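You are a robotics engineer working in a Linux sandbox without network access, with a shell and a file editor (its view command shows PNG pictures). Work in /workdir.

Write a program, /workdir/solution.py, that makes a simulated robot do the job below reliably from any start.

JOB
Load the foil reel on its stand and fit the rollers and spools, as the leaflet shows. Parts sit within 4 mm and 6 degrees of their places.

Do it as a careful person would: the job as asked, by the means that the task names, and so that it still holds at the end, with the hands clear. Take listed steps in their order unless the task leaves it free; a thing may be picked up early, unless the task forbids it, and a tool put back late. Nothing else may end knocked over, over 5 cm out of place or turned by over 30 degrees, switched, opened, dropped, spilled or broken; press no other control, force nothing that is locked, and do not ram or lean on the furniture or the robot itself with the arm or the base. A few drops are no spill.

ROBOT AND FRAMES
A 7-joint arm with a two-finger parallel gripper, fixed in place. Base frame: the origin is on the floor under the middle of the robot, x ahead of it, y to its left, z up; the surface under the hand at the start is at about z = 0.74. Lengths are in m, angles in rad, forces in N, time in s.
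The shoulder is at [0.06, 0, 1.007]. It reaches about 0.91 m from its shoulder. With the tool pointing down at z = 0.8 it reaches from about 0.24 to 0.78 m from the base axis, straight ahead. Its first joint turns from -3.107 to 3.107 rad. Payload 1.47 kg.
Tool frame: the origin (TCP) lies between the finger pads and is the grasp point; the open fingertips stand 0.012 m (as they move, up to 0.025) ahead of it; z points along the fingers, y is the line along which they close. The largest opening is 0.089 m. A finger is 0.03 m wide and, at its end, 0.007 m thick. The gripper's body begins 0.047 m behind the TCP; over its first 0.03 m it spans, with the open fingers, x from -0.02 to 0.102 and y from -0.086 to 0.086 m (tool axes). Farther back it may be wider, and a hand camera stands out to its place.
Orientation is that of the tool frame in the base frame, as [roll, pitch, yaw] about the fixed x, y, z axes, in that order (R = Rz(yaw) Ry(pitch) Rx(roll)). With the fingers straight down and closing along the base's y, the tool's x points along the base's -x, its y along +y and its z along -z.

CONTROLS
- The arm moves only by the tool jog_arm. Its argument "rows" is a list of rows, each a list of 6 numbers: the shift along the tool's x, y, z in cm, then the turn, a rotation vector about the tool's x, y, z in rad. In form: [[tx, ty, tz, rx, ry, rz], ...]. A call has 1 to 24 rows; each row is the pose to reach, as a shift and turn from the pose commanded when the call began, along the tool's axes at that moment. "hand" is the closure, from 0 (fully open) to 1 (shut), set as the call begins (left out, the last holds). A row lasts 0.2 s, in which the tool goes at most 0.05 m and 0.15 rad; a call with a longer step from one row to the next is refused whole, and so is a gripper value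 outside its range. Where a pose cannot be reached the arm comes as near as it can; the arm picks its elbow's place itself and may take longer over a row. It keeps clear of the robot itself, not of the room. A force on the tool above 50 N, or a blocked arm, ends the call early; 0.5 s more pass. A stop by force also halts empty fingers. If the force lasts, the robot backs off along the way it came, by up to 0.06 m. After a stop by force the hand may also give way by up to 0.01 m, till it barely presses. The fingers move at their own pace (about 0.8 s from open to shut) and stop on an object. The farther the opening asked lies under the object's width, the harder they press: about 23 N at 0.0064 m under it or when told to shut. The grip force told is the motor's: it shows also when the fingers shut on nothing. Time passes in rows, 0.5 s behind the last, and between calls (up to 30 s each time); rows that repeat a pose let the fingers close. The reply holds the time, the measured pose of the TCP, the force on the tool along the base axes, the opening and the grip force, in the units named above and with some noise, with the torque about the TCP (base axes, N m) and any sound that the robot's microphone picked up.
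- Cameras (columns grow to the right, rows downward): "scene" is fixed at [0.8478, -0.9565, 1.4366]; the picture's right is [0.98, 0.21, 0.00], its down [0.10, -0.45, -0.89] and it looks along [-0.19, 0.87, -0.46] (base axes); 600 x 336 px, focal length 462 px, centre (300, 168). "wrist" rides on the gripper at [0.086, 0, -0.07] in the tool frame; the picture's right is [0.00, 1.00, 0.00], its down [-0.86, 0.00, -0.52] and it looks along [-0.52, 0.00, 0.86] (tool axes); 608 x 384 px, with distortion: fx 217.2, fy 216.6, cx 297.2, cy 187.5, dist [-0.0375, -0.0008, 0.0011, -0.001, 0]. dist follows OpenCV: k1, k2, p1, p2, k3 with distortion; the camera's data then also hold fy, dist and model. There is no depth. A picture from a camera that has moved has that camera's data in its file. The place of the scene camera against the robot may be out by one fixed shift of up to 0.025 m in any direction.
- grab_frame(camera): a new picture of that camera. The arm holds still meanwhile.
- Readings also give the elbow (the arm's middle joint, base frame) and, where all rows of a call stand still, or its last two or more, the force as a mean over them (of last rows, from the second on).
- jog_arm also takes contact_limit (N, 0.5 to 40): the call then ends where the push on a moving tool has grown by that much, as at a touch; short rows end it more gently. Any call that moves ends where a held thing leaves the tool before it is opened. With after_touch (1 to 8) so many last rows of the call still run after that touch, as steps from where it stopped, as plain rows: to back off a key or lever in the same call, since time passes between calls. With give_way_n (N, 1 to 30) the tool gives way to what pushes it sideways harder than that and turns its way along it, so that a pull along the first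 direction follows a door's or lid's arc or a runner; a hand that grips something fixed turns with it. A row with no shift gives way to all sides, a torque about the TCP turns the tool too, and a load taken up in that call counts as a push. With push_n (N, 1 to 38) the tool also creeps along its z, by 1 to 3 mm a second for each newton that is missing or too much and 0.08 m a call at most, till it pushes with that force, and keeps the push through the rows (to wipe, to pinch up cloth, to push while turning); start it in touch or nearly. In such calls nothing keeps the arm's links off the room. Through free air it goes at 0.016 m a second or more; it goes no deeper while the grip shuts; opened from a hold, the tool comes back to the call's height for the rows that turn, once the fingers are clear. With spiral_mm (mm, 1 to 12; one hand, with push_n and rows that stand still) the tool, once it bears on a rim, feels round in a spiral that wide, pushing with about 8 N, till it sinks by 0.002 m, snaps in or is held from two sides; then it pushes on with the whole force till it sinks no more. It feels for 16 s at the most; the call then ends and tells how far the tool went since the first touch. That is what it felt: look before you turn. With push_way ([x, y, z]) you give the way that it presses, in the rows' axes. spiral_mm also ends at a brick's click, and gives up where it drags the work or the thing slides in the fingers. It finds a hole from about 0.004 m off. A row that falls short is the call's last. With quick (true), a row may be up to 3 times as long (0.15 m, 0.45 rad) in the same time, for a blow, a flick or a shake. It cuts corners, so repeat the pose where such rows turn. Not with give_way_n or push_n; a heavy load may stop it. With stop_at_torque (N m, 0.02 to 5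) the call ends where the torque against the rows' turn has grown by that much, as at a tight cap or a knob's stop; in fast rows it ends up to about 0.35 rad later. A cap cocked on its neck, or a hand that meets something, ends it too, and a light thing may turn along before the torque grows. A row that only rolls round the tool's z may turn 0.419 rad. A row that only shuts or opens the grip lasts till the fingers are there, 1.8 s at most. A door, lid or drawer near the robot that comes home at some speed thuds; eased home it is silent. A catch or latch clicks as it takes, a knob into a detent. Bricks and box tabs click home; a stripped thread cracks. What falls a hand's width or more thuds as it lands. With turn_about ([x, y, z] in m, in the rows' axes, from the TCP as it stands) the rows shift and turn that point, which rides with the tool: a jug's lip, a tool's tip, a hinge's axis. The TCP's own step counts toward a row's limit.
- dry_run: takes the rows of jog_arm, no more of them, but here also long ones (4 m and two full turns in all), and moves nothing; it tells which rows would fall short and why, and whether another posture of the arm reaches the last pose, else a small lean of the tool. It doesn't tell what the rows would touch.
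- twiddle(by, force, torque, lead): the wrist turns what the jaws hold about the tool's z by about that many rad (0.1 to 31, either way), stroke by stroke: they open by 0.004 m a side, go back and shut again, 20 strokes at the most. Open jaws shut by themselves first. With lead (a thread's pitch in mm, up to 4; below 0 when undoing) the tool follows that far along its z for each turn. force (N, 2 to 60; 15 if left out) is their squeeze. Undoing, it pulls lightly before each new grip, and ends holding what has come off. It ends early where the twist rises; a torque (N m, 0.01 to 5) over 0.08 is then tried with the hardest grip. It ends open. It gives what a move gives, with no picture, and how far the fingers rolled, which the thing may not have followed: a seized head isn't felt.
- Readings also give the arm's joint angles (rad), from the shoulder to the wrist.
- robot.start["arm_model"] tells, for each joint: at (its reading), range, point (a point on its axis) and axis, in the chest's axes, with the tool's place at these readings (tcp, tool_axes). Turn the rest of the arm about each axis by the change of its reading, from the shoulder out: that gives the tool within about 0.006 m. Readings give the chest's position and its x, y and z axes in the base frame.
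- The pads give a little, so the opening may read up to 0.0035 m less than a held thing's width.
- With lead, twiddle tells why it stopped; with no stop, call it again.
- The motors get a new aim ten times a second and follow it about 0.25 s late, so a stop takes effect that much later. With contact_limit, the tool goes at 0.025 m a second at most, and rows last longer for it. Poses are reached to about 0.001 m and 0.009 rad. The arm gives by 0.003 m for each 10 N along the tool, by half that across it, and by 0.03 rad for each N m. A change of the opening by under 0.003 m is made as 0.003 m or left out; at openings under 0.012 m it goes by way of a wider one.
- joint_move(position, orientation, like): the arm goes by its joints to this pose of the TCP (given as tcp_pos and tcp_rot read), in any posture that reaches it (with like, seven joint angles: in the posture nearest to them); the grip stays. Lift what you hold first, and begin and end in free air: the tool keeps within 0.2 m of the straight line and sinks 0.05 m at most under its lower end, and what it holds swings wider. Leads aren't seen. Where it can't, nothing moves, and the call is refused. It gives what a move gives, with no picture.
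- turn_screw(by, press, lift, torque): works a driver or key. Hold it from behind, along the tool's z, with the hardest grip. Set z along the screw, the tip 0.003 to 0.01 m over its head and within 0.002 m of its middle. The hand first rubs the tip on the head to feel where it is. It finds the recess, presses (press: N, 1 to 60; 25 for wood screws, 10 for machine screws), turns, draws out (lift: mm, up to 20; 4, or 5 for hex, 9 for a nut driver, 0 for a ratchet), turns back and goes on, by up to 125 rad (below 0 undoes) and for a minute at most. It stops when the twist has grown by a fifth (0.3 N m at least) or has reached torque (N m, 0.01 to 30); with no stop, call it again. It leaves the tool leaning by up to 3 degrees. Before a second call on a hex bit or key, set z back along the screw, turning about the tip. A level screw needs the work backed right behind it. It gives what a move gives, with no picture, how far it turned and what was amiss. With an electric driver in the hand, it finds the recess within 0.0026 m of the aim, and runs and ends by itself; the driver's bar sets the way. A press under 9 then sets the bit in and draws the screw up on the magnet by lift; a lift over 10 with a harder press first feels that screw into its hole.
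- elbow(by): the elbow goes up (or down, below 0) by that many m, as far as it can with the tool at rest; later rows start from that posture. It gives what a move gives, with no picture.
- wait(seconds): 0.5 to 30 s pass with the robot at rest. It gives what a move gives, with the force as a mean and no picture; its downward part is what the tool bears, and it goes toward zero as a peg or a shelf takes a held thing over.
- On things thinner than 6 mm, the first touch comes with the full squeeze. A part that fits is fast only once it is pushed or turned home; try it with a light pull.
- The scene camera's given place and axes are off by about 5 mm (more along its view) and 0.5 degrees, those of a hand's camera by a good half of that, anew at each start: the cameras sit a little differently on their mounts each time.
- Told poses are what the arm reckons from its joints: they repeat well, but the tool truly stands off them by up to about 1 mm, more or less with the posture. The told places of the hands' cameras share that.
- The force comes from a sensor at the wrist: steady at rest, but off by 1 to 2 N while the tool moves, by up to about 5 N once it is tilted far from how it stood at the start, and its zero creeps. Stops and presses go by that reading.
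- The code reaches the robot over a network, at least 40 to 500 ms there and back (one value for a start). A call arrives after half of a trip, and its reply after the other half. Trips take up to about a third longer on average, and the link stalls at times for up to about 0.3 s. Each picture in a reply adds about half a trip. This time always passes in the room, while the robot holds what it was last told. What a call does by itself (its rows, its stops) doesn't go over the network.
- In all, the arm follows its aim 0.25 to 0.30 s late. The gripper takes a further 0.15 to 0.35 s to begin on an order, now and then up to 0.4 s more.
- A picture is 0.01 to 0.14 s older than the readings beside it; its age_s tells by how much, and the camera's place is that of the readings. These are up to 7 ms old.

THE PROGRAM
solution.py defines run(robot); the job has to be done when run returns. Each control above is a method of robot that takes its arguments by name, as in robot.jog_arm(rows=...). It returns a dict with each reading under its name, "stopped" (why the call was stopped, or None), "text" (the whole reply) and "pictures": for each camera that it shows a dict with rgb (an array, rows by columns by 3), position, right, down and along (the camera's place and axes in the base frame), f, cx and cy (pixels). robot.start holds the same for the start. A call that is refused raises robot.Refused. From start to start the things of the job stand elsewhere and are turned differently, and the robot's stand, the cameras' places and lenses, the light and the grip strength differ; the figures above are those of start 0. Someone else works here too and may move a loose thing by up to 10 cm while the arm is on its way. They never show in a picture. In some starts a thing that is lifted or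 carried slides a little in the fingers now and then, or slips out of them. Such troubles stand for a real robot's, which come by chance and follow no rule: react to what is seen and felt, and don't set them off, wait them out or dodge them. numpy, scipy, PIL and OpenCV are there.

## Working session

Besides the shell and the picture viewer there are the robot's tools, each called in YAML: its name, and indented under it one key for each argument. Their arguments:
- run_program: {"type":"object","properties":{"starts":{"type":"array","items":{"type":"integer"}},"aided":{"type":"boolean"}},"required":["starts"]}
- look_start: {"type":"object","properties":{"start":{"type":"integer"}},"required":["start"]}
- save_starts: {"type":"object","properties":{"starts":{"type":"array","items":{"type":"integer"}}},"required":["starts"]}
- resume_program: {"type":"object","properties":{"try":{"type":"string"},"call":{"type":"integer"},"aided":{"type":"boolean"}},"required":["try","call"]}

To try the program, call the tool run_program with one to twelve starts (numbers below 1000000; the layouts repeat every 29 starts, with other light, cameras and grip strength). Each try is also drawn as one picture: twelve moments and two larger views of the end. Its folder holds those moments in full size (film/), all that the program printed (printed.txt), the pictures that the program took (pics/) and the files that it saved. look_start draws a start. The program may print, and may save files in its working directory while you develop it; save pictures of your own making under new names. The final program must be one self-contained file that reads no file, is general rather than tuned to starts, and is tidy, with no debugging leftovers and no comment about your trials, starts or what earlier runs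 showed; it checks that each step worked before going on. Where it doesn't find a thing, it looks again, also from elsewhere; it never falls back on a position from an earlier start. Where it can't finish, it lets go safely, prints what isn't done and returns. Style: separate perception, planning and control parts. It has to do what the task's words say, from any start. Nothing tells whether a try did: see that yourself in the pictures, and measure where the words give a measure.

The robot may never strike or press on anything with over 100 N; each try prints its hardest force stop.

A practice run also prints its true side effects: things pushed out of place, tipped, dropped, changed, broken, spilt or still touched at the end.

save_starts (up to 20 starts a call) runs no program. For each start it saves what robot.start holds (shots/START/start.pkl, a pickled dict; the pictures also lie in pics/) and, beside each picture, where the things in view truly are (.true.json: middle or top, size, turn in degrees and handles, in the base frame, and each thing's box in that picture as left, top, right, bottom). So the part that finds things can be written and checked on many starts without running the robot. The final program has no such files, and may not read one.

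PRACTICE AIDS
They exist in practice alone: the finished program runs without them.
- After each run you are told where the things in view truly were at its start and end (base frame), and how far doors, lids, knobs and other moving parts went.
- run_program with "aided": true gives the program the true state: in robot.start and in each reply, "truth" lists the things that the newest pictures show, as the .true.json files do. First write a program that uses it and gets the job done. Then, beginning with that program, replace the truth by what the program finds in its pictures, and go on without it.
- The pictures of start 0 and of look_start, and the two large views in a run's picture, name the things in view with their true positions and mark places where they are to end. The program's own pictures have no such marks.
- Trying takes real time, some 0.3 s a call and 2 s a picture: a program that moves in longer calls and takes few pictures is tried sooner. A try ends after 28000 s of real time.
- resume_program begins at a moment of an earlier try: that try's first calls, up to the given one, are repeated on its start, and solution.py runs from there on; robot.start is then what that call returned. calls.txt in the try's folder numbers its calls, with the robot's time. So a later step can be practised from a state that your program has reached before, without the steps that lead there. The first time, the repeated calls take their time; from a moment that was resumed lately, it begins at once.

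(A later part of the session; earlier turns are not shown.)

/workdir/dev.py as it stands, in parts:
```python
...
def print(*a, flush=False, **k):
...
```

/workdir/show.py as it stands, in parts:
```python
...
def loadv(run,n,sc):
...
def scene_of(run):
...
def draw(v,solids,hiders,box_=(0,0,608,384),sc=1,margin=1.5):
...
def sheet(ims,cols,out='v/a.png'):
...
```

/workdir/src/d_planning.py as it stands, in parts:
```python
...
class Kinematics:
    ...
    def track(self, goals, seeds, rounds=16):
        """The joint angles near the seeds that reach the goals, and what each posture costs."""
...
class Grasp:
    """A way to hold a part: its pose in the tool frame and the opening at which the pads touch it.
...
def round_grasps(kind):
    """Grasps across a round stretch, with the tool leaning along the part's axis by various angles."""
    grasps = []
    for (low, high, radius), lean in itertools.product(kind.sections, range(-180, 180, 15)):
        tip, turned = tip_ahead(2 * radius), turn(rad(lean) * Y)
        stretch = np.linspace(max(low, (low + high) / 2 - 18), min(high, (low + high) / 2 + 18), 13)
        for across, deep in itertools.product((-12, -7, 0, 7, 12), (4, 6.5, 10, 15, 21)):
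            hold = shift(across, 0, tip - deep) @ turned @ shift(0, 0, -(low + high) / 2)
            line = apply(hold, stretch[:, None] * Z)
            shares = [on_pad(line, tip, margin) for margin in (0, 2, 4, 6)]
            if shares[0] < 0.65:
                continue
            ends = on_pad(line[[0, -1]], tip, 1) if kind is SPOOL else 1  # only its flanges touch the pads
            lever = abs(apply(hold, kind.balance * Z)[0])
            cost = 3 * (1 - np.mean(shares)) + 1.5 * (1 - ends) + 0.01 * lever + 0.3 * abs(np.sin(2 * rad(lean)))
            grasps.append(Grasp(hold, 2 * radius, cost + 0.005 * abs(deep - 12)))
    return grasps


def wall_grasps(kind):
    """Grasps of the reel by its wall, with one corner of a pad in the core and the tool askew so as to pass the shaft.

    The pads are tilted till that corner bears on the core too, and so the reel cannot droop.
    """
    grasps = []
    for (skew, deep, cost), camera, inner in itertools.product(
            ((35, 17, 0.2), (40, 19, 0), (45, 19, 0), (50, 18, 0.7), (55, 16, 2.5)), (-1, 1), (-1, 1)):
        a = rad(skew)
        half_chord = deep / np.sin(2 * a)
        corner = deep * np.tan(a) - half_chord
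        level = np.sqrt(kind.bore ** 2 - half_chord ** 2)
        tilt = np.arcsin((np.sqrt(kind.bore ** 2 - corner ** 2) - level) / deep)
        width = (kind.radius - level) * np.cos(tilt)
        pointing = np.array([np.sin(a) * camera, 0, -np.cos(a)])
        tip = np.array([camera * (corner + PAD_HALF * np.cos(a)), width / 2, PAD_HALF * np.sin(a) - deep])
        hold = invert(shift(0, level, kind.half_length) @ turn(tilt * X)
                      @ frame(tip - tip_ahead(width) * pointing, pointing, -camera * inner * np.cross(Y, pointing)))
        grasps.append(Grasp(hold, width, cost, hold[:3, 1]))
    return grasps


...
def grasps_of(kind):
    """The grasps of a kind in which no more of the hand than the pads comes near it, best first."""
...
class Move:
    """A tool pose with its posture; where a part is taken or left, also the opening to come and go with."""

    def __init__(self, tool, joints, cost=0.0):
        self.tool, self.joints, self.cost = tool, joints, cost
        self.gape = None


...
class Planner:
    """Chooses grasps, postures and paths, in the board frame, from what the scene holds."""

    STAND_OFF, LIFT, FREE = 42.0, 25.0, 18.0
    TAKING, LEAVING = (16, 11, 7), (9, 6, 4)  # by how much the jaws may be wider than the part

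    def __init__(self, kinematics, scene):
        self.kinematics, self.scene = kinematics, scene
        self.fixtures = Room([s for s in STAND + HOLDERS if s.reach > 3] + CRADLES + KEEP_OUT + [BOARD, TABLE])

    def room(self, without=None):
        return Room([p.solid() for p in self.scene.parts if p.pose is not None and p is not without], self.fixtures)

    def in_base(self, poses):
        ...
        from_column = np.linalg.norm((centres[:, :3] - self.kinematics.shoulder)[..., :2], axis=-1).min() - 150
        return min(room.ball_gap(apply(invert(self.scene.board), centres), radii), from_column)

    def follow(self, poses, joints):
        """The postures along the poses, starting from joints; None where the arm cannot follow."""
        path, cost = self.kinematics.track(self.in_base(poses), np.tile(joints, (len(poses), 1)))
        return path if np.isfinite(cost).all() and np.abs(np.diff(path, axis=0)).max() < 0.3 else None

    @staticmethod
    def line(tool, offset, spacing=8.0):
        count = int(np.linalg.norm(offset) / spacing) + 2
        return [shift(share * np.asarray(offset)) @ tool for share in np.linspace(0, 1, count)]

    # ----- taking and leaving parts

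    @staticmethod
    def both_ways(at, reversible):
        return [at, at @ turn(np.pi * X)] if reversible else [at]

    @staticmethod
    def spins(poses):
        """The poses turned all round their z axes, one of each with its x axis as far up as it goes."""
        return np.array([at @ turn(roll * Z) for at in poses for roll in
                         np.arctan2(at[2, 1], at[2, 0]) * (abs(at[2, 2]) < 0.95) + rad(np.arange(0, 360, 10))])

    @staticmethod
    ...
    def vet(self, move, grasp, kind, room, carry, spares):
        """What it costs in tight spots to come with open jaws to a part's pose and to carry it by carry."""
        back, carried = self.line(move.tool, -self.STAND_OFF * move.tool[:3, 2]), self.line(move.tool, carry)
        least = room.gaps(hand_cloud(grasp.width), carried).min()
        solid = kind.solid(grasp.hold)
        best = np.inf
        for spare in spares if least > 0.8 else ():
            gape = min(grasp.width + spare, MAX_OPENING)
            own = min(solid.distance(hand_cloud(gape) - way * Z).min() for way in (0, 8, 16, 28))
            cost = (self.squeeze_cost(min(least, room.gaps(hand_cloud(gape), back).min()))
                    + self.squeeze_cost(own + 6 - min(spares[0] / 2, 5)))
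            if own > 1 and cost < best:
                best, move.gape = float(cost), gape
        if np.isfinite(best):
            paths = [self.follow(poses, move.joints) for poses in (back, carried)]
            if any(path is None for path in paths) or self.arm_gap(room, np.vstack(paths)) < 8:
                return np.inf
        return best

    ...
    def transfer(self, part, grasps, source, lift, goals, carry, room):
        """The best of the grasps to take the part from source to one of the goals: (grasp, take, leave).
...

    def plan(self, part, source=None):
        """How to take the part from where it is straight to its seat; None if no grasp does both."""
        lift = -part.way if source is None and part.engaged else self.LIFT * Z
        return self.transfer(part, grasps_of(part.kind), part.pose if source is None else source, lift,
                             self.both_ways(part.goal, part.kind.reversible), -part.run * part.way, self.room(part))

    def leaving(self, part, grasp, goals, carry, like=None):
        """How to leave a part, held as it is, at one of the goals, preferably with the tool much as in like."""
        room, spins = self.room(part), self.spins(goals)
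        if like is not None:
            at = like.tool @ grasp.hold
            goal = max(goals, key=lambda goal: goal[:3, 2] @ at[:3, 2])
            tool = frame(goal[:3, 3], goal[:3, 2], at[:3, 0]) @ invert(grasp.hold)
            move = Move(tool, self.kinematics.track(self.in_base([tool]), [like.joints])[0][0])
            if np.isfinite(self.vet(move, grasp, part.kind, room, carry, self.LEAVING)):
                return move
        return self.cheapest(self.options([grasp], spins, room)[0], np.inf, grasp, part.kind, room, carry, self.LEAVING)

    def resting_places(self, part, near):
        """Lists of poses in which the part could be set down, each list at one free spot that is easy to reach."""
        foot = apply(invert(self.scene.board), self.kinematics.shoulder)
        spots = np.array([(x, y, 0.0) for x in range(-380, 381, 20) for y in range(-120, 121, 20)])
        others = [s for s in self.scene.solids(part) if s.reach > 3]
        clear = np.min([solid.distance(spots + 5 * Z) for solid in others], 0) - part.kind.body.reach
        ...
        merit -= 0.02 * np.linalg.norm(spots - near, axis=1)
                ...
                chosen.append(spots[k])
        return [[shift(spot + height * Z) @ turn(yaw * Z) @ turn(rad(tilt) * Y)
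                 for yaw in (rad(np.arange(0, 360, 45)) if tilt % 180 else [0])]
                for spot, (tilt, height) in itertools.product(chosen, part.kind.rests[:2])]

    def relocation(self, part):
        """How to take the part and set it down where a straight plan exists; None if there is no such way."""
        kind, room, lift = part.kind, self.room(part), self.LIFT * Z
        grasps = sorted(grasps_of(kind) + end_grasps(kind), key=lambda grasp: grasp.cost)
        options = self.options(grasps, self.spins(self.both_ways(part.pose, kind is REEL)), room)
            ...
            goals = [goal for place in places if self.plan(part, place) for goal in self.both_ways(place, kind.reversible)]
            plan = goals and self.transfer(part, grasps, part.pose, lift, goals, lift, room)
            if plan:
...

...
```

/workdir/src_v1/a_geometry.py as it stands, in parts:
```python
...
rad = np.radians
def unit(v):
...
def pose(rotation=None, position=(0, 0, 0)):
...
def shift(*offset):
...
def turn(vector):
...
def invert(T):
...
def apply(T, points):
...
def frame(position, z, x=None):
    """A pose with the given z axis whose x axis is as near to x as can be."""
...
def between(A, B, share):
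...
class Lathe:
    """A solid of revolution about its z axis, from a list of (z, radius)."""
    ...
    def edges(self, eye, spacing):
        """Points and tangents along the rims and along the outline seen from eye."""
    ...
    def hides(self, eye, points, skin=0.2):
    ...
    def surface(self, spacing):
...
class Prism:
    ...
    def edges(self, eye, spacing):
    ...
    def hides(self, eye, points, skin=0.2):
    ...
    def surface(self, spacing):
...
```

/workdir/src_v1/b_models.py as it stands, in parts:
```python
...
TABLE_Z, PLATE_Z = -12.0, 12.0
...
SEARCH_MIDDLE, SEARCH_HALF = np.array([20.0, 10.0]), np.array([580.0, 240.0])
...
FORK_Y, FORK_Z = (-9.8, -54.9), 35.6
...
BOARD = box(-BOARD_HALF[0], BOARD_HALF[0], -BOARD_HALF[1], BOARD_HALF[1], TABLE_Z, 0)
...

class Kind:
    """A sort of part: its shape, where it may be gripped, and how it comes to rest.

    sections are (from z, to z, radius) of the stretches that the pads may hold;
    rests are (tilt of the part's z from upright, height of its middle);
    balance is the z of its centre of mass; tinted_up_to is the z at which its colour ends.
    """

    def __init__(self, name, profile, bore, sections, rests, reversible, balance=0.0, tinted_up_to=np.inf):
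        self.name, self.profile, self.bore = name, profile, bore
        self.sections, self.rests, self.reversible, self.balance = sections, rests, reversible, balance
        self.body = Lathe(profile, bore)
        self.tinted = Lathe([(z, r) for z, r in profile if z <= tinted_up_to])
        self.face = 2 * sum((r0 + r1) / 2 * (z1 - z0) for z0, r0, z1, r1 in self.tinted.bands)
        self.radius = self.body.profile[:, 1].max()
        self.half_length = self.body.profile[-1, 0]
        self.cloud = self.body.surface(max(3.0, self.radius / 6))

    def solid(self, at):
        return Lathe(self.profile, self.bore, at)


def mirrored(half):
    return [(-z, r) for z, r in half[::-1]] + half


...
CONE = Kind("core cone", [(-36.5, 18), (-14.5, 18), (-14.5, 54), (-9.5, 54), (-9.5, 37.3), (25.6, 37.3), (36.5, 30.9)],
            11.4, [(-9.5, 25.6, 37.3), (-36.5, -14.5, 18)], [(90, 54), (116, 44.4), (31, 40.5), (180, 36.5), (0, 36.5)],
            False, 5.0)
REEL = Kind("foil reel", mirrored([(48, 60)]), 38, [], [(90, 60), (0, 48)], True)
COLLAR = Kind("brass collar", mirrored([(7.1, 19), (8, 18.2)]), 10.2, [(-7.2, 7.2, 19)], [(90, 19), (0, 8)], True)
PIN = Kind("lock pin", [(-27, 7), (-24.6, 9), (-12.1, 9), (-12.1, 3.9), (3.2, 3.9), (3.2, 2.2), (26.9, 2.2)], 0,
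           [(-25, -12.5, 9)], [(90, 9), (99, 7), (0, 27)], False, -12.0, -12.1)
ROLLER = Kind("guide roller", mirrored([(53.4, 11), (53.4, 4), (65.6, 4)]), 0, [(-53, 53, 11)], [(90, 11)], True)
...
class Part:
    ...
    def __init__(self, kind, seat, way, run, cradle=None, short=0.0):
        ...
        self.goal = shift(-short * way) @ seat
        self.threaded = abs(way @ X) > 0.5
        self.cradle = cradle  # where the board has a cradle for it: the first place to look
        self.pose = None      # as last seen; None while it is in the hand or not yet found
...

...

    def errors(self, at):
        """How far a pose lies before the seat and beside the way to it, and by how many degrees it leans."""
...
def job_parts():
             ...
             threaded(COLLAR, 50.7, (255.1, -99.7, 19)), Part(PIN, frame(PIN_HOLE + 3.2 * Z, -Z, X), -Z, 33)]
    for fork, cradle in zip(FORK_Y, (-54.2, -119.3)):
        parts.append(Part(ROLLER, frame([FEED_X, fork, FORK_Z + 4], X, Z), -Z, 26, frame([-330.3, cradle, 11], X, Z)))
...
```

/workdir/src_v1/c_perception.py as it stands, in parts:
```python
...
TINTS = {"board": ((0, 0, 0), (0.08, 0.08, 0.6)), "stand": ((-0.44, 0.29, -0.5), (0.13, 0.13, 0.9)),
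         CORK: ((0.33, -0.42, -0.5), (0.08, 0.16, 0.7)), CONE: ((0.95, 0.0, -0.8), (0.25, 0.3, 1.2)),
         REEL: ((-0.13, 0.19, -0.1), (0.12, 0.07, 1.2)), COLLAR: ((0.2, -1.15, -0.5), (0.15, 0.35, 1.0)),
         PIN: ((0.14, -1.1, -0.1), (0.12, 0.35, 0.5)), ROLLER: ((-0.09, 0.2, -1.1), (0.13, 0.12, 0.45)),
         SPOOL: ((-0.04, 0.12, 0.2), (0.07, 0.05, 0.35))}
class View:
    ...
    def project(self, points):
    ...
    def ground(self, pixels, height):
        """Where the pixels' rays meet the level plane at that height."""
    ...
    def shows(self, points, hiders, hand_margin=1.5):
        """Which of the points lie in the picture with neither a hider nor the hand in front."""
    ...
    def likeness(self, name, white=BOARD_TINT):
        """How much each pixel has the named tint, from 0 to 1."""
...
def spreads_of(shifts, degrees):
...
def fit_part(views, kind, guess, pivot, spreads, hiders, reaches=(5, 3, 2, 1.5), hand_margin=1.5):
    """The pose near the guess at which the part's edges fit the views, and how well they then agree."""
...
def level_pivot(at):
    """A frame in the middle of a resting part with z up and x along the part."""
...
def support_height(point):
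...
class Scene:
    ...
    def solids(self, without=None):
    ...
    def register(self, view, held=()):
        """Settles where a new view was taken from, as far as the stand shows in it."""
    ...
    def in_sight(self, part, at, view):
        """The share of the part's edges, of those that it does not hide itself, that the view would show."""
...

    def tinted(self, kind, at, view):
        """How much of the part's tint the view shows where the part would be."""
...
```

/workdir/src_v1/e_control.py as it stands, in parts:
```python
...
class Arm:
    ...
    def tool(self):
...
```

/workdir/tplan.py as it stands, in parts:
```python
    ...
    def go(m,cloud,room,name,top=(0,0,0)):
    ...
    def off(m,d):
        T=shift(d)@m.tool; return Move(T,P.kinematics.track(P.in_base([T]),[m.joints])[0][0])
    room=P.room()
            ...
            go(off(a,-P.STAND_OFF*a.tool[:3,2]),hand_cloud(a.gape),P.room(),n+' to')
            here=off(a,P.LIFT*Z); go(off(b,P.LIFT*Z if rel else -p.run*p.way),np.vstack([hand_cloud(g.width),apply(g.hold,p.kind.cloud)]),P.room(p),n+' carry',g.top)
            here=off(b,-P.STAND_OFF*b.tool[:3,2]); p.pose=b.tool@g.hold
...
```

```bash
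cd /workdir && python - <<'E'
import re
# ---------------- models
s=open('src/b_models.py').read()
a=s.index('class Kind:'); b=s.index('def mirrored')
s=s[:a]+'''class Kind:
    """A sort of part: its shape, where it may be gripped, and how it comes to rest.

    sections are (from z, to z, radius) of the stretches that the pads may hold;
    rests are (tilt of the part's z from upright, height of its middle), those to set it down in first;
    balance is the z of its centre of mass; tinted is the profile of its coloured portion, if that is not all of it.
    """

    def __init__(self, name, profile, bore, sections, rests, reversible, balance=0.0, tinted=None):
        self.name, self.profile, self.bore = name, profile, bore
        self.sections, self.rests, self.reversible, self.balance = sections, rests, reversible, balance
        self.body, self.tinted = Lathe(profile, bore), Lathe(tinted or profile, bore)
        self.radius = self.body.profile[:, 1].max()
        self.half_length = self.body.profile[-1, 0]
        self.cloud = self.body.surface(max(3.0, self.radius / 6))
        self.skin = self.tinted.surface(max(2.0, self.radius / 12))
        if reversible and tinted:
            self.skin = np.vstack([self.skin, self.skin * [1, 1, -1]])

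    def solid(self, at):
        return Lathe(self.profile, self.bore, at)


'''+s[b:]
s=s.replace("[(90, 54), (116, 44.4), (31, 40.5), (180, 36.5), (0, 36.5)]","[(180, 36.5), (0, 36.5), (116, 44.4), (31, 40.5), (90, 54)]")
s=s.replace('[], [(90, 60), (0, 48)], True)','[], [(0, 48), (90, 60)], True, tinted=[(47.9, 60), (48, 60)])')
s=s.replace('''PIN = Kind("lock pin", [(-27, 7), (-24.6, 9), (-12.1, 9), (-12.1, 3.9), (3.2, 3.9), (3.2, 2.2), (26.9, 2.2)], 0,
           [(-25, -12.5, 9)], [(90, 9), (99, 7), (0, 27)], False, -12.0, -12.1)''','''PIN_HEAD = [(-27, 7), (-24.6, 9), (-12.1, 9)]
PIN = Kind("lock pin", PIN_HEAD + [(-12.1, 3.9), (3.2, 3.9), (3.2, 2.2), (26.9, 2.2)], 0,
           [(-25, -12.5, 9)], [(90, 9), (99, 7), (0, 27)], False, -12.0, PIN_HEAD)''')
s=s.replace('''        self.threaded = abs(way @ X) > 0.5
''','''        self.lead_in = [shift(-run * way)]  # the corners of the path to the goal, as moves away from it
        self.threaded = abs(way @ X) > 0.5
''')
s=s.replace('''    def errors(self, at):''','''    def lose(self, at):
        self.pose, self.lost_at = None, at[:3, 3] * [1, 1, 0]

    def errors(self, at):''')
s=s.replace('''    for fork, cradle in zip(FORK_Y''','''    reel, mouth = parts[2], shift(parts[2].goal[:3, 3] - REEL.half_length * X)
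    reel.run = 58  # its wide core takes the shaft at a slant, which spares the arm's reach
    reel.lead_in = [shift(reel.run * X), shift(186, -8, 0) @ mouth @ turn(-rad(18) * Z) @ invert(mouth)]
    for fork, cradle in zip(FORK_Y''')
open('src/b_models.py','w').write(s)

# ---------------- planning
s=open('src/d_planning.py').read()
s=s.replace("((35, 17, 0.2), (40, 19, 0), (45, 19, 0), (50, 18, 0.7), (55, 16, 2.5))","((40, 19, 0.2), (45, 19, 0), (50, 18, 1))")
s=s.replace("itertools.product((-12, -7, 0, 7, 12), (4, 6.5, 10, 15, 21))","itertools.product((-13, -11, -7, 0, 7, 11, 13), (2.5, 4, 6.5, 10, 15, 21))")
s=s.replace('''    @staticmethod
    def line(tool, offset, spacing=8.0):
        count = int(np.linalg.norm(offset) / spacing) + 2
        return [shift(share * np.asarray(offset)) @ tool for share in np.linspace(0, 1, count)]
''','''    @staticmethod
    def path(tool, corners):
        """Tool poses along straight legs, through the corners given as moves away from tool."""
        poses = [tool]
        for corner in corners:
            start, end = poses[-1], corner @ tool
            count = int(np.linalg.norm((end - start)[:3, 3]) / 8) + 1
            poses += [between(start, end, (k + 1) / count) for k in range(count)]
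        return poses
''')
s=s.replace('''to come with open jaws to a part's pose and to carry it by carry."""
        back, carried = self.line(move.tool, -self.STAND_OFF * move.tool[:3, 2]), self.line(move.tool, carry)''','''to come with open jaws to a part's pose and to carry it along carry."""
        back, carried = self.path(move.tool, [shift(-self.STAND_OFF * move.tool[:3, 2])]), self.path(move.tool, carry)''')
s=s.replace('''        path, cost = self.kinematics.track(self.in_base(poses), np.tile(joints, (len(poses), 1)))''','''        path, cost = self.kinematics.track(self.in_base(poses), np.tile(joints, (len(poses), 1)))''')
a=s.index('    def plan(self, part'); b=s.index('    def leaving(')
s=s[:a]+'''    def lift(self, part, room):
        """The short straight move that best frees the part from what it lies on or under."""
        if part.engaged:
            return [shift(-part.way)]
        ways = [Z] + [unit(way) for way in itertools.product((-1, 0, 1), (-1, 0, 1), (1, 0.15)) if any(way[:2])]
        cloud = apply(part.pose, part.kind.cloud)
        gaps = np.array([room.gaps(cloud, [shift(length * way) for length in np.linspace(0, self.LIFT, 6)]) for way in ways])
        merit = 3 * np.minimum(gaps - gaps[:, :1], 0).min(1) + np.minimum(gaps[:, -1], 5) + 5 * np.array(ways)[:, 2]
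        return [shift(self.LIFT * ways[merit.argmax()])]

    def plan(self, part, source=None):
        """How to take the part from where it is straight to its seat; None if no grasp does both."""
        room = self.room(part)
        source, lift = (part.pose, self.lift(part, room)) if source is None else (source, self.UP)
        return self.transfer(part, grasps_of(part.kind), source, lift,
                             self.both_ways(part.goal, part.kind.reversible), part.lead_in, room)

'''+s[b:]
s=s.replace('''    STAND_OFF, LIFT, FREE = 42.0, 25.0, 18.0
''','''    STAND_OFF, LIFT, FREE = 42.0, 25.0, 18.0
    UP = [shift(LIFT * Z)]
''')
s=s.replace('''        return [[shift(spot + height * Z) @ turn(yaw * Z) @ turn(rad(tilt) * Y)
                 for yaw in (rad(np.arange(0, 360, 45)) if tilt % 180 else [0])]
                for spot, (tilt, height) in itertools.product(chosen, part.kind.rests[:2])]
''','''        places = [[shift(spot + height * Z) @ turn(yaw * Z) @ turn(rad(tilt) * Y)
                   for yaw in (rad(np.arange(0, 360, 45)) if tilt % 180 else [0])]
                  for spot, (tilt, height) in itertools.product(chosen, part.kind.rests[:2])]
        return [[part.cradle]] + places if part.kind is REEL else places
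''')
s=s.replace('''        kind, room, lift = part.kind, self.room(part), self.LIFT * Z
''','''        kind, room = part.kind, self.room(part)
        lift = self.lift(part, room)
''')
s=s.replace("plan = goals and self.transfer(part, grasps, part.pose, lift, goals, lift, room)","plan = goals and self.transfer(part, grasps, part.pose, lift, goals, self.UP, room)")
s=s.replace('''        self.gape = None
''','''        self.gape = self.carry = None
''').replace("where a part is taken or left, also the opening to come and go with.","where a part is taken or left, also the opening to come with and the part's path.")
s=s.replace("best, move.gape = float(cost), gape","best, move.gape, move.carry = float(cost), gape, carry")
open('src/d_planning.py','w').write(s)

s=open('tplan.py').read()
s=s.replace("T=shift(d)@m.tool;","T=(d if np.ndim(d)==2 else shift(d))@m.tool;").replace("here=off(a,P.LIFT*Z); go(off(b,P.LIFT*Z if rel else -p.run*p.way)","here=off(a,a.carry[-1]); go(off(b,b.carry[-1])")
open('tplan.py','w').write(s)
E
export OMP_NUM_THREADS=1 OPENBLAS_NUM_THREADS=1; python tre.py 0 1 2 3 4 7 16 18 19 21 24
```

```text
0 G0.2 w26.1 top[-0.    0.17  0.98][-0.    0.34  0.94] | z[-0.68, 0.73, 0.06] x[-0.7, -0.7, 0.3] q[0.6, 2.2, 2.1, 1.5, 2.2] c1.1 g42 | z[-0.68, 0.73, -0.06] x[-0.7, -0.6, 0.4] q[0.9, 1.5, 1.5, 1.5, 2.8] c2.9 g32
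1 G0.2 w26.1 top[-0.    0.17  0.98][-0.    0.34  0.94] | z[-0.68, 0.73, 0.06] x[-0.7, -0.7, 0.3] q[0.8, 1.8, 2.5, 1.2, 2.2] c1.2 g42 | z[-0.68, 0.73, -0.06] x[-0.7, -0.6, 0.4] q[0.8, 1.6, 1.8, 1.3, 2.7] c2.9 g32
2 G0.2 w26.1 top[-0.    0.17  0.98][-0.    0.34  0.94] | z[-0.68, 0.73, 0.06] x[-0.7, -0.7, 0.3] q[0.5, 2.4, 2.1, 1.5, 2.1] c1.1 g42 | z[-0.68, 0.73, -0.06] x[-0.7, -0.6, 0.4] q[0.8, 1.7, 1.5, 1.5, 2.7] c2.7 g32
3 G0.2 w26.1 top[-0.    0.17  0.98][-0.    0.34  0.94] | z[-0.68, 0.73, 0.06] x[-0.7, -0.7, 0.3] q[0.5, 2.4, 2.7, 1.4, 2.0] c1.3 g42 | z[-0.68, 0.73, -0.06] x[-0.7, -0.6, 0.4] q[0.5, 2.2, 1.8, 1.4, 2.5] c2.7 g32
4 G0.2 w26.1 top[-0.    0.17  0.98][-0.    0.34  0.94] | z[-0.68, 0.73, 0.06] x[-0.7, -0.7, 0.3] q[0.5, 2.4, 2.2, 1.5, 2.0] c1.2 g42 | z[-0.68, 0.73, -0.06] x[-0.7, -0.6, 0.4] q[0.7, 1.9, 1.6, 1.5, 2.6] c2.7 g32
7 G0.2 w26.1 top[-0.    0.17  0.98][-0.    0.34  0.94] | z[-0.68, 0.73, 0.06] x[-0.7, -0.7, 0.3] q[0.7, 2.1, 2.4, 1.4, 2.2] c1.2 g42 | z[-0.68, 0.73, -0.06] x[-0.7, -0.6, 0.4] q[0.8, 1.7, 1.7, 1.4, 2.7] c2.8 g32
16 G0.2 w26.1 top[-0.    0.17  0.98][-0.    0.34  0.94] | z[-0.68, 0.73, 0.06] x[-0.7, -0.7, 0.3] q[0.6, 2.2, 2.2, 1.4, 2.1] c1.2 g42 | z[-0.68, 0.73, -0.06] x[-0.7, -0.6, 0.4] q[0.8, 1.7, 1.6, 1.5, 2.7] c2.8 g32
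18 G0.2 w26.1 top[-0.    0.17  0.98][-0.    0.34  0.94] | z[-0.68, 0.73, 0.06] x[-0.7, -0.7, 0.3] q[0.5, 2.4, 2.5, 1.5, 2.0] c1.2 g42 | z[-0.68, 0.73, -0.06] x[-0.7, -0.6, 0.4] q[0.5, 2.1, 1.7, 1.4, 2.5] c2.7 g32
19 G0.2 w26.1 top[-0.    0.17  0.98][-0.    0.34  0.94] | z[-0.68, 0.73, 0.06] x[-0.7, -0.7, 0.3] q[0.7, 2.0, 2.5, 1.3, 2.1] c1.2 g42 | z[-0.68, 0.73, -0.06] x[-0.7, -0.6, 0.4] q[0.7, 1.8, 1.8, 1.3, 2.6] c2.8 g32
21 G1.1 w25.8 top[-0.    0.17  0.98][-0.  0.  1.] | z[-0.62, 0.78, 0.03] x[-0.7, -0.6, 0.3] q[0.7, 1.9, 2.4, 1.2, 2.2] c1.2 g42 | z[-0.62, 0.77, 0.16] x[-0.7, -0.6, 0.2] q[1.0, 1.4, 1.9, 1.5, 2.5] c2.1 g30
24 G0.2 w26.1 top[-0.    0.17  0.98][-0.    0.34  0.94] | z[-0.68, 0.73, 0.06] x[-0.7, -0.7, 0.3] q[0.7, 2.1, 2.3, 1.4, 2.2] c1.2 g42 | z[-0.68, 0.73, -0.06] x[-0.7, -0.6, 0.4] q[0.9, 1.5, 1.6, 1.4, 2.8] c2.9 g32
```

```bash
cd /workdir && python - <<'E'
s=open('src/d_planning.py').read()
s=s.replace('''        grasps.append(Grasp(hold, width, cost, hold[:3, 1]))
''','''        faces_foil = hold[0, 3] > 0  # the end face shows the camera better how the reel hangs
        grasps.append(Grasp(hold, width, cost + 1.5 * faces_foil, hold[:3, 1]))
''')
open('src/d_planning.py','w').write(s)
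E
export OMP_NUM_THREADS=1 OPENBLAS_NUM_THREADS=1; python tre.py 0 1 2 3 4 7 16 18 19 21 24
```

```text
0 G1.7 w26.1 top[-0.    0.17  0.98][-0.    0.34  0.94] | z[-0.68, 0.73, 0.06] x[-0.7, -0.7, 0.3] q[0.6, 2.2, 2.1, 1.5, 2.2] c1.1 g42 | z[-0.68, 0.73, -0.06] x[-0.7, -0.6, 0.4] q[0.9, 1.5, 1.5, 1.5, 2.8] c2.9 g32
1 G1.7 w26.1 top[-0.    0.17  0.98][-0.    0.34  0.94] | z[-0.68, 0.73, 0.06] x[-0.7, -0.7, 0.3] q[0.8, 1.8, 2.5, 1.2, 2.2] c1.2 g42 | z[-0.68, 0.73, -0.06] x[-0.7, -0.6, 0.4] q[0.8, 1.6, 1.8, 1.3, 2.7] c2.9 g32
2 G1.7 w26.1 top[-0.    0.17  0.98][-0.    0.34  0.94] | z[-0.68, 0.73, 0.06] x[-0.7, -0.7, 0.3] q[0.5, 2.4, 2.1, 1.5, 2.1] c1.1 g42 | z[-0.68, 0.73, -0.06] x[-0.7, -0.6, 0.4] q[0.8, 1.7, 1.5, 1.5, 2.7] c2.7 g32
3 G1.7 w26.1 top[-0.    0.17  0.98][-0.    0.34  0.94] | z[-0.68, 0.73, 0.06] x[-0.7, -0.7, 0.3] q[0.5, 2.4, 2.7, 1.4, 2.0] c1.3 g42 | z[-0.68, 0.73, -0.06] x[-0.7, -0.6, 0.4] q[0.5, 2.2, 1.8, 1.4, 2.5] c2.7 g32
4 G1.7 w26.1 top[-0.    0.17  0.98][-0.    0.34  0.94] | z[-0.68, 0.73, 0.06] x[-0.7, -0.7, 0.3] q[0.5, 2.4, 2.2, 1.5, 2.0] c1.2 g42 | z[-0.68, 0.73, -0.06] x[-0.7, -0.6, 0.4] q[0.7, 1.9, 1.6, 1.5, 2.6] c2.7 g32
7 G1.7 w26.1 top[-0.    0.17  0.98][-0.    0.34  0.94] | z[-0.68, 0.73, 0.06] x[-0.7, -0.7, 0.3] q[0.7, 2.1, 2.4, 1.4, 2.2] c1.2 g42 | z[-0.68, 0.73, -0.06] x[-0.7, -0.6, 0.4] q[0.8, 1.7, 1.7, 1.4, 2.7] c2.8 g32
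16 G1.7 w26.1 top[-0.    0.17  0.98][-0.    0.34  0.94] | z[-0.68, 0.73, 0.06] x[-0.7, -0.7, 0.3] q[0.6, 2.2, 2.2, 1.4, 2.1] c1.2 g42 | z[-0.68, 0.73, -0.06] x[-0.7, -0.6, 0.4] q[0.8, 1.7, 1.6, 1.5, 2.7] c2.8 g32
18 G1.7 w26.1 top[-0.    0.17  0.98][-0.    0.34  0.94] | z[-0.68, 0.73, 0.06] x[-0.7, -0.7, 0.3] q[0.5, 2.4, 2.5, 1.5, 2.0] c1.2 g42 | z[-0.68, 0.73, -0.06] x[-0.7, -0.6, 0.4] q[0.5, 2.1, 1.7, 1.4, 2.5] c2.7 g32
19 G1.7 w26.1 top[-0.    0.17  0.98][-0.    0.34  0.94] | z[-0.68, 0.73, 0.06] x[-0.7, -0.7, 0.3] q[0.7, 2.0, 2.5, 1.3, 2.1] c1.2 g42 | z[-0.68, 0.73, -0.06] x[-0.7, -0.6, 0.4] q[0.7, 1.8, 1.8, 1.3, 2.6] c2.8 g32
21 G2.6 w25.8 top[-0.    0.17  0.98][-0.  0.  1.] | z[-0.62, 0.78, 0.03] x[-0.7, -0.6, 0.3] q[0.7, 1.9, 2.4, 1.2, 2.2] c1.2 g42 | z[-0.62, 0.77, 0.16] x[-0.7, -0.6, 0.2] q[1.0, 1.4, 1.9, 1.5, 2.5] c2.1 g30
24 G1.7 w26.1 top[-0.    0.17  0.98][-0.    0.34  0.94] | z[-0.68, 0.73, 0.06] x[-0.7, -0.7, 0.3] q[0.7, 2.1, 2.3, 1.4, 2.2] c1.2 g42 | z[-0.68, 0.73, -0.06] x[-0.7, -0.6, 0.4] q[0.9, 1.5, 1.6, 1.4, 2.8] c2.9 g32
```

```bash
cd /workdir && python - <<'E'
s=open('src/d_planning.py').read()
s=s.replace('''        faces_foil = hold[0, 3] > 0  # the end face shows the camera better how the reel hangs
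        grasps.append(Grasp(hold, width, cost + 1.5 * faces_foil, hold[:3, 1]))
''','''        grasps.append(Grasp(hold, width, cost, hold[:3, 1]))
''')
open('src/d_planning.py','w').write(s)
E
export OMP_NUM_THREADS=1 OPENBLAS_NUM_THREADS=1; grep -E "check" runs/014_start0/log.txt; cat > t2.py <<'E'
from show import *
np.set_printoptions(precision=2,suppress=True,linewidth=200)
run='runs/014_start0'; sc=scene_of(run); ims=[]
for p in sc.parts[:2]: p.pose=p.seat
for n,dz in ((14,0),(15,35)):
    v=loadv(run,n,sc); sc.register(v); g=shift(0,0,dz)@sc.parts[2].cradle; sc.parts[2].pose=None
    best=None
    for yaw in (-6,-3,0,3,6):
      for tl in (-4,0,4):
        piv=frame(g[:3,3]+(35,0,49),Z,X); st=piv@turn(rad(yaw)*Z)@turn(rad(tl)*Y)@invert(piv)@g
        at,a=fit_part([v],REEL,st,piv,spreads_of(3,4),sc.solids(),(6,4,3,2,1.5),0)
        if best is None or a>best[1]: best=(at,a)
    print(n,best[0][:3,3]-g[:3,3],np.degrees(best[0][:3,2]),best[1]); s=REEL.solid(best[0])
    ims.append(draw(v,[s],sc.solids()+[s]))
sheet(ims,2)
E
python t2.py
```

```text
    check foil reel at=[-344.53   66.81   60.21    1.     -0.     -0.  ] d=[ 0.86 -0.79 -0.11] agree=0.75
    check foil reel at=[-344.31   66.51   60.18    1.     -0.04   -0.  ] d=[ 0.22 -0.3  -0.03] agree=0.55
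14 [-0.04  0.23 -0.17] [57.3   0.01 -0.03] 0.7904728847481615
15 [-0.18  1.35  0.03] [57.25 -2.24  0.44] 0.6704789708938551
```

View /workdir/v/a.png

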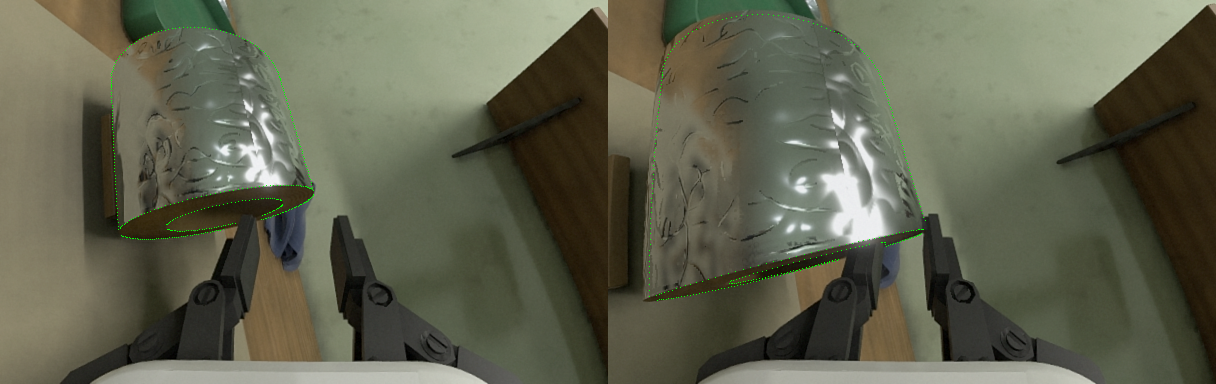

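```bash
cd /workdir && python - <<'E'
s=open('src/c_perception.py').read()
s=s.replace("REEL: ((-0.13, 0.19, -0.1), (0.12, 0.07, 1.2))","REEL: ((0.28, -0.78, -0.6), (0.08, 0.17, 0.7))")
a=s.index('    def tinted(self')
s=s[:a]+'''    def tinted(self, part, at, views):
        """How much of the part's tint the views show where they should; a half where they cannot tell."""
        usual, spread = TINTS[part.kind]
        points, hiders = apply(at, part.kind.skin), self.solids(part) + [part.kind.solid(at)]
        matches = []
        for view in views:
            pixels = np.unique(np.round(view.project(points[view.shows(points, hiders)])).astype(int), axis=0)
            off = (view.tint[pixels[:, 1], pixels[:, 0]] - self.white - usual) / spread
            matches.extend(np.sum(off ** 2, 1) < 5)
        doubt = 60 if part.kind is REEL else 2
        return (np.sum(matches) + doubt / 2) / (len(matches) + doubt)

    def check(self, part, guess, views, spreads, least=SURE):
        """The part's pose near the guess if the views bear it out, else None."""
        views = [view for view in views if self.in_sight(part, guess, view) > 0.3]
        if views:
            at, agreement = fit_part(views, part.kind, guess, level_pivot(guess), spreads, self.solids(part))
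            if agreement > least and self.tinted(part, at, views) > 0.2:
                return at
        return None

    def on_its_way(self, part, views):
        """The part's pose if the views show it anywhere on the run to its seat, else None."""
        found, most = None, self.PLAIN - 0.12
        for before in np.arange(0, part.run - 10, 5):
            guess = shift(-before * part.way) @ part.seat
            seen = [view for view in views if self.in_sight(part, guess, view) > 0.3]
            if seen and self.tinted(part, guess, seen) > 0.25:
                at, agreement = fit_part(seen, part.kind, guess, level_pivot(guess), spreads_of(3, 4), self.solids(part))
                if agreement > most:
                    found, most = at, agreement
        return found

    def blobs(self, part, view):
        """Patches of the part's tint that no known thing accounts for, those of the likeliest size first."""
        mask = view.likeness(part.kind, self.white) > 0.2
        mask &= ~view.cover(view.hand, view.tool, 3) & ~view.cover(
            [solid for solid in self.solids(part) if solid.corners[:, 2].max() > PLATE_Z], margin=1)
        mask = cv2.morphologyEx(mask.astype(np.uint8), cv2.MORPH_OPEN, np.ones((2, 2), np.uint8))
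        mask = cv2.morphologyEx(mask, cv2.MORPH_CLOSE, np.ones((5, 5), np.uint8))
        count, labels, stats, centres = cv2.connectedComponentsWithStats(mask)
        found = []
        for k in range(1, count):
            spot = view.ground(centres[k], part.kind.radius)[0]
            usual = (1.4 * part.kind.tinted.reach * view.focal[0] / np.linalg.norm(spot - view.eye)) ** 2
            size = stats[k, cv2.CC_STAT_AREA] / usual
            if 0.07 < size < 6 and np.all(np.abs(spot[:2] - SEARCH_MIDDLE) < SEARCH_HALF):
                found.append((abs(np.log(size)), labels == k))
        return [blob for _, blob in sorted(found, key=lambda entry: entry[0])[:4]]

    def resting_guesses(self, part, view, blob):
        """Ways in which the part could lie to make that patch: (merit, pose), best first."""
        kind, guesses = part.kind, []
        rows, columns = np.nonzero(blob)
        blob = cv2.fillConvexPoly(blob.astype(np.uint8), cv2.convexHull(np.column_stack([columns, rows])), 1) > 0
        centre = np.argwhere(blob).mean(0)[::-1]
        for tilt, height in kind.rests:
            for yaw in rad(np.arange(0, 180 if kind.reversible and kind is not REEL else 360, 10)) if tilt % 180 else [0]:
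                at = turn(yaw * Z) @ turn(rad(tilt) * Y)
                offset = at[:3, :3] @ kind.tinted.middle
                floor = support_height(view.ground(centre, height + offset[2])[0] - offset)
                at[:3, 3] = view.ground(centre, floor + height + offset[2])[0] - offset
                cover, solid = view.cover([kind.tinted], at), kind.solid(at)
                overlap = np.count_nonzero(cover & blob) / np.count_nonzero(cover | blob)
                points, tangents = solid.edges(view.eye, max(1.5, kind.radius / 8))
                clear = ~solid.hides(view.eye, points)
                guesses.append((overlap + view.agreement(points[clear], tangents[clear], 1.5), at))
        return sorted(guesses, key=lambda guess: -guess[0])

    def search(self, part, views):
        """The part's pose, wherever it shows in the views; None if it does not."""
        best, most = None, self.SURE
        hiders, level = self.solids(part) + [BOARD], spreads_of((8, 8, 1), (2, 3, 10))
        reaches = (14, 10, 7, 5, 3, 2, 1.5) if part.kind is REEL else (6, 4, 3, 2, 1.5)
        for view in views:
            for blob in self.blobs(part, view):
                for _, guess in self.resting_guesses(part, view, blob)[:5]:
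                    at, _ = fit_part([view], part.kind, guess, level_pivot(guess), level, hiders, reaches)
                    seen = [other for other in views if other is view or self.in_sight(part, at, other) > 0.4]
                    spreads = spreads_of((8, 8, 4), (2, 10, 10)) if len(seen) > 1 else level
                    at, agreement = fit_part(seen, part.kind, at, level_pivot(at), spreads, hiders, reaches)
                    merit = agreement + 0.03 * len(seen)
                    merit -= 0.15 * sum(np.linalg.norm(at[:3, 3] - spot) < 15 for spot in self.refuted)
                    if merit > most and self.tinted(part, at, [view]) > (0.52 if part.kind is REEL else 0.3):
                        best, most = at, merit
                if most > self.PLAIN:
                    return best
        return best

    def update(self, views, but=None):
        """Notes which loose parts the views miss in their places, and seeks the missing ones."""
        loose = [part for part in self.parts if part is not but and not part.seated]
        for part in loose:
            good = [view for view in views if part.pose is not None and self.in_sight(part, part.pose, view) > 0.7
                    and np.linalg.norm(view.eye - part.pose[:3, 3]) < 200 + 3 * part.kind.body.reach]
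            if good and self.check(part, part.pose, good, spreads_of(3, 3), 0.3) is None:
                part.lose(part.pose)
        for part in loose:
            if part.pose is None:
                part.pose = self.search(part, views)

    def fit_held(self, part, hold, view):
        """The part's pose in the hand, near the supposed one; None if the view does not bear it out.

        One view tells little about a small part's distance, so that is kept as supposed unless the part has plainly slid.
        """
        guess, closing, reel = view.tool @ hold, view.tool[:3, 1], part.kind is REEL
        along = np.clip(apply(invert(hold), [0, 0, 10])[2], -part.kind.half_length, part.kind.half_length)
        grip = apply(view.tool, [0, 0, 15]) if reel else apply(guess, along * Z)
        across = np.cross(closing, guess[:3, 3] - view.eye)
        pivot = frame(grip, np.cross(across, closing), across)

        def fit(depth, slide=(0, 0, 0), lean=(0, 0, 0)):
            start = pivot @ shift(slide) @ turn(rad(lean)) @ invert(pivot) @ guess
            spreads = spreads_of((3, 1, depth), 4) if reel else spreads_of((3, 0.4, depth), (1, 4, 1))
            return fit_part([view], part.kind, start, pivot, spreads, self.solids(part), (6, 4, 3, 2, 1.5), 0)

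        def best_of(slides, leans):
            return max((fit(3, slide, lean) for slide, lean in itertools.product(slides, leans)), key=lambda fit: fit[1])

        if reel:
            at, agreement = best_of([0 * X], itertools.product((-3, 0, 3), (-3, 0, 3), (0,)))
            if agreement < self.SURE + 0.15:
                at, agreement = best_of([0 * X, 6 * Z], itertools.product((-8, -3, 3, 8), range(-12, 13, 4), (-6, 0, 6)))
            note("fit_held", loose=agreement)
            return invert(view.tool) @ at if agreement > self.SURE + 0.05 else None
        (kept, firm), (at, agreement) = fit(0.1), fit(3)
        if agreement < self.SURE + 0.12:
            at, agreement = best_of(itertools.product((-12, -6, 0, 6, 12), (0,), (-6, 0, 6)), np.outer(range(-24, 25, 12), Y))
        slide = np.abs(apply(invert(pivot) @ at @ invert(guess), grip))
        note("fit_held", firm=firm, loose=agreement, slide=apply(invert(pivot) @ at @ invert(guess), grip))
        if slide[0] < 2.5 and slide[2] < 4.5 and firm > max(self.SURE, agreement - 0.15):
            at = kept
        return invert(view.tool) @ at if agreement > self.SURE else None
'''
open('src/c_perception.py','w').write(s)
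E
export OMP_NUM_THREADS=1 OPENBLAS_NUM_THREADS=1; cat > t2.py <<'E'
from show import *
np.set_printoptions(precision=2,suppress=True,linewidth=200)
def note(*a,**k): pass
def _p(T): return None if T is None else np.r_[T[:3, 3], T[:3, 2]]
for run,ns in (('runs/012_start0',(15,16)),('runs/012_start0',(15,)),('runs/012_start0',(16,)),('runs/012_start0',(17,18)),('runs/012_start7',(16,17)),('runs/012_start7',(17,)),('runs/012_start7',(18,19)),('runs/012_start7',(3,)),('runs/012_start7',(1,2,3,4,5,6)),('runs/012_start2',(1,3))):
    sc=scene_of(run)
    if ns[0]>6:
        for p in sc.parts[:2]: p.pose=p.seat
    sc.parts[2].pose=None
    vs=[sc.register(loadv(run,n,sc)) for n in ns]; t=time.time(); r=sc.search(sc.parts[2],vs)
    print(run,ns,_p(r),None if r is None else (round(fit_part(vs,REEL,r,r,spreads_of(0,0),sc.solids())[1],2),round(sc.tinted(sc.parts[2],r,vs),2)),round(time.time()-t,1))
# survey of small parts
for run in ('runs/012_start0','runs/012_start2','runs/012_start4','runs/012_start7','runs/008_start3'):
    sc=scene_of(run); vs=[sc.register(loadv(run,n,sc)) for n in range(1,7)]
    for p in sc.parts:
        if p.cradle is not None: print(p.kind.name[-4:],[round(sc.tinted(p,p.pose,[v]),2) for v in vs if sc.in_sight(p,p.pose,v)>.3],end='')
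    t=time.time(); sc.update(vs[::-1]); print('\n',run,[None if p.pose is None else p.pose[:3,3].round().tolist() for p in sc.parts if p.cradle is None],round(time.time()-t,1))
    for v in vs:
        for p in sc.parts:
            if p.pose is not None and sc.in_sight(p,p.pose,v)>0.7 and np.linalg.norm(v.eye - p.pose[:3, 3]) < 200 + 3 * p.kind.body.reach and sc.check(p,p.pose,[v],spreads_of(3,3),0.4) is None: print('  false alarm',p.kind.name)
E
python t2.py
```

```text
runs/012_start0 (15, 16) [-416.35   51.92   51.98   -0.13   -0.      0.99] (0.85, np.float64(0.59)) 2.6
runs/012_start0 (15,) None None 0.8
runs/012_start0 (16,) [-418.2    51.57   50.71   -0.13   -0.      0.99] (0.78, np.float64(0.55)) 0.4
runs/012_start0 (17, 18) None None 1.2
runs/012_start7 (16, 17) None None 2.4
runs/012_start7 (17,) None None 0.9
runs/012_start7 (18, 19) None None 2.3
runs/012_start7 (3,) None None 1.0
runs/012_start7 (1, 2, 3, 4, 5, 6) None None 2.5
runs/012_start2 (1, 3) [-347.35   68.93   59.88    1.     -0.     -0.  ] (0.79, np.float64(0.64)) 0.9
disc [np.float64(0.8), np.float64(0.8), np.float64(0.83)]cone [np.float64(0.77), np.float64(0.84), np.float64(0.86), np.float64(0.7)]reel [np.float64(0.49), np.float64(0.69), np.float64(0.58)]cone [np.float64(0.95), np.float64(0.92), np.float64(0.84)]llar [np.float64(0.81), np.float64(0.7), np.float64(0.67), np.float64(0.75)]ller [np.float64(0.6), np.float64(0.7), np.float64(0.69), np.float64(0.67)]ller [np.float64(0.51), np.float64(0.67)]
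 runs/012_start0 [[216.0, 58.0, 9.0], [422.0, -63.0, 14.0], [364.0, 10.0, 15.0]] 1.6
disc [np.float64(0.8), np.float64(0.82), np.float64(0.84)]cone [np.float64(0.88), np.float64(0.91), np.float64(0.85)]reel [np.float64(0.5), np.float64(0.64)]cone [np.float64(0.89), np.float64(0.93), np.float64(0.86), np.float64(0.83)]llar [np.float64(0.78), np.float64(0.68), np.float64(0.64), np.float64(0.74)]ller [np.float64(0.69), np.float64(0.75), np.float64(0.81), np.float64(0.73)]ller [np.float64(0.63), np.float64(0.7)]
 runs/012_start2 [[213.0, -46.0, 8.0], [368.0, 16.0, 15.0], [369.0, 111.0, 15.0]] 1.9
disc [np.float64(0.79), np.float64(0.81), np.float64(0.83), np.float64(0.75)]cone [np.float64(0.84), np.float64(0.85), np.float64(0.86)]reel [np.float64(0.5), np.float64(0.67)]cone [np.float64(0.93), np.float64(0.9), np.float64(0.81)]llar [np.float64(0.78), np.float64(0.68), np.float64(0.66), np.float64(0.69)]ller [np.float64(0.66), np.float64(0.73), np.float64(0.79)]ller [np.float64(0.57), np.float64(0.64)]
 runs/012_start4 [[314.0, 51.0, 9.0], [482.0, -32.0, 0.0], [394.0, 2.0, 15.0]] 1.8
disc [np.float64(0.77), np.float64(0.82), np.float64(0.84), np.float64(0.73)]cone [np.float64(0.76), np.float64(0.83), np.float64(0.8)]reel [np.float64(0.5)]cone [np.float64(0.92), np.float64(0.86), np.float64(0.82)]llar [np.float64(0.78), np.float64(0.62), np.float64(0.63), np.float64(0.67)]ller [np.float64(0.7), np.float64(0.75)]ller [np.float64(0.6), np.float64(0.67)]
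 runs/012_start7 [[163.0, 45.0, 9.0], [308.0, 21.0, 15.0], [303.0, 133.0, 15.0]] 4.5
disc [np.float64(0.81), np.float64(0.8), np.float64(0.72)]cone [np.float64(0.78), np.float64(0.81), np.float64(0.78), np.float64(0.75)]reel [np.float64(0.49)]cone [np.float64(0.96), np.float64(0.95), np.float64(0.88), np.float64(0.87)]llar [np.float64(0.83), np.float64(0.45), np.float64(0.68), np.float64(0.71)]ller [np.float64(0.65), np.float64(0.68), np.float64(0.61)]ller [np.float64(0.58), np.float64(0.62), np.float64(0.55)]
 runs/008_start3 [[399.0, 98.0, 9.0], [179.0, -20.0, 15.0], [203.0, -92.0, 15.0]] 8.0
```

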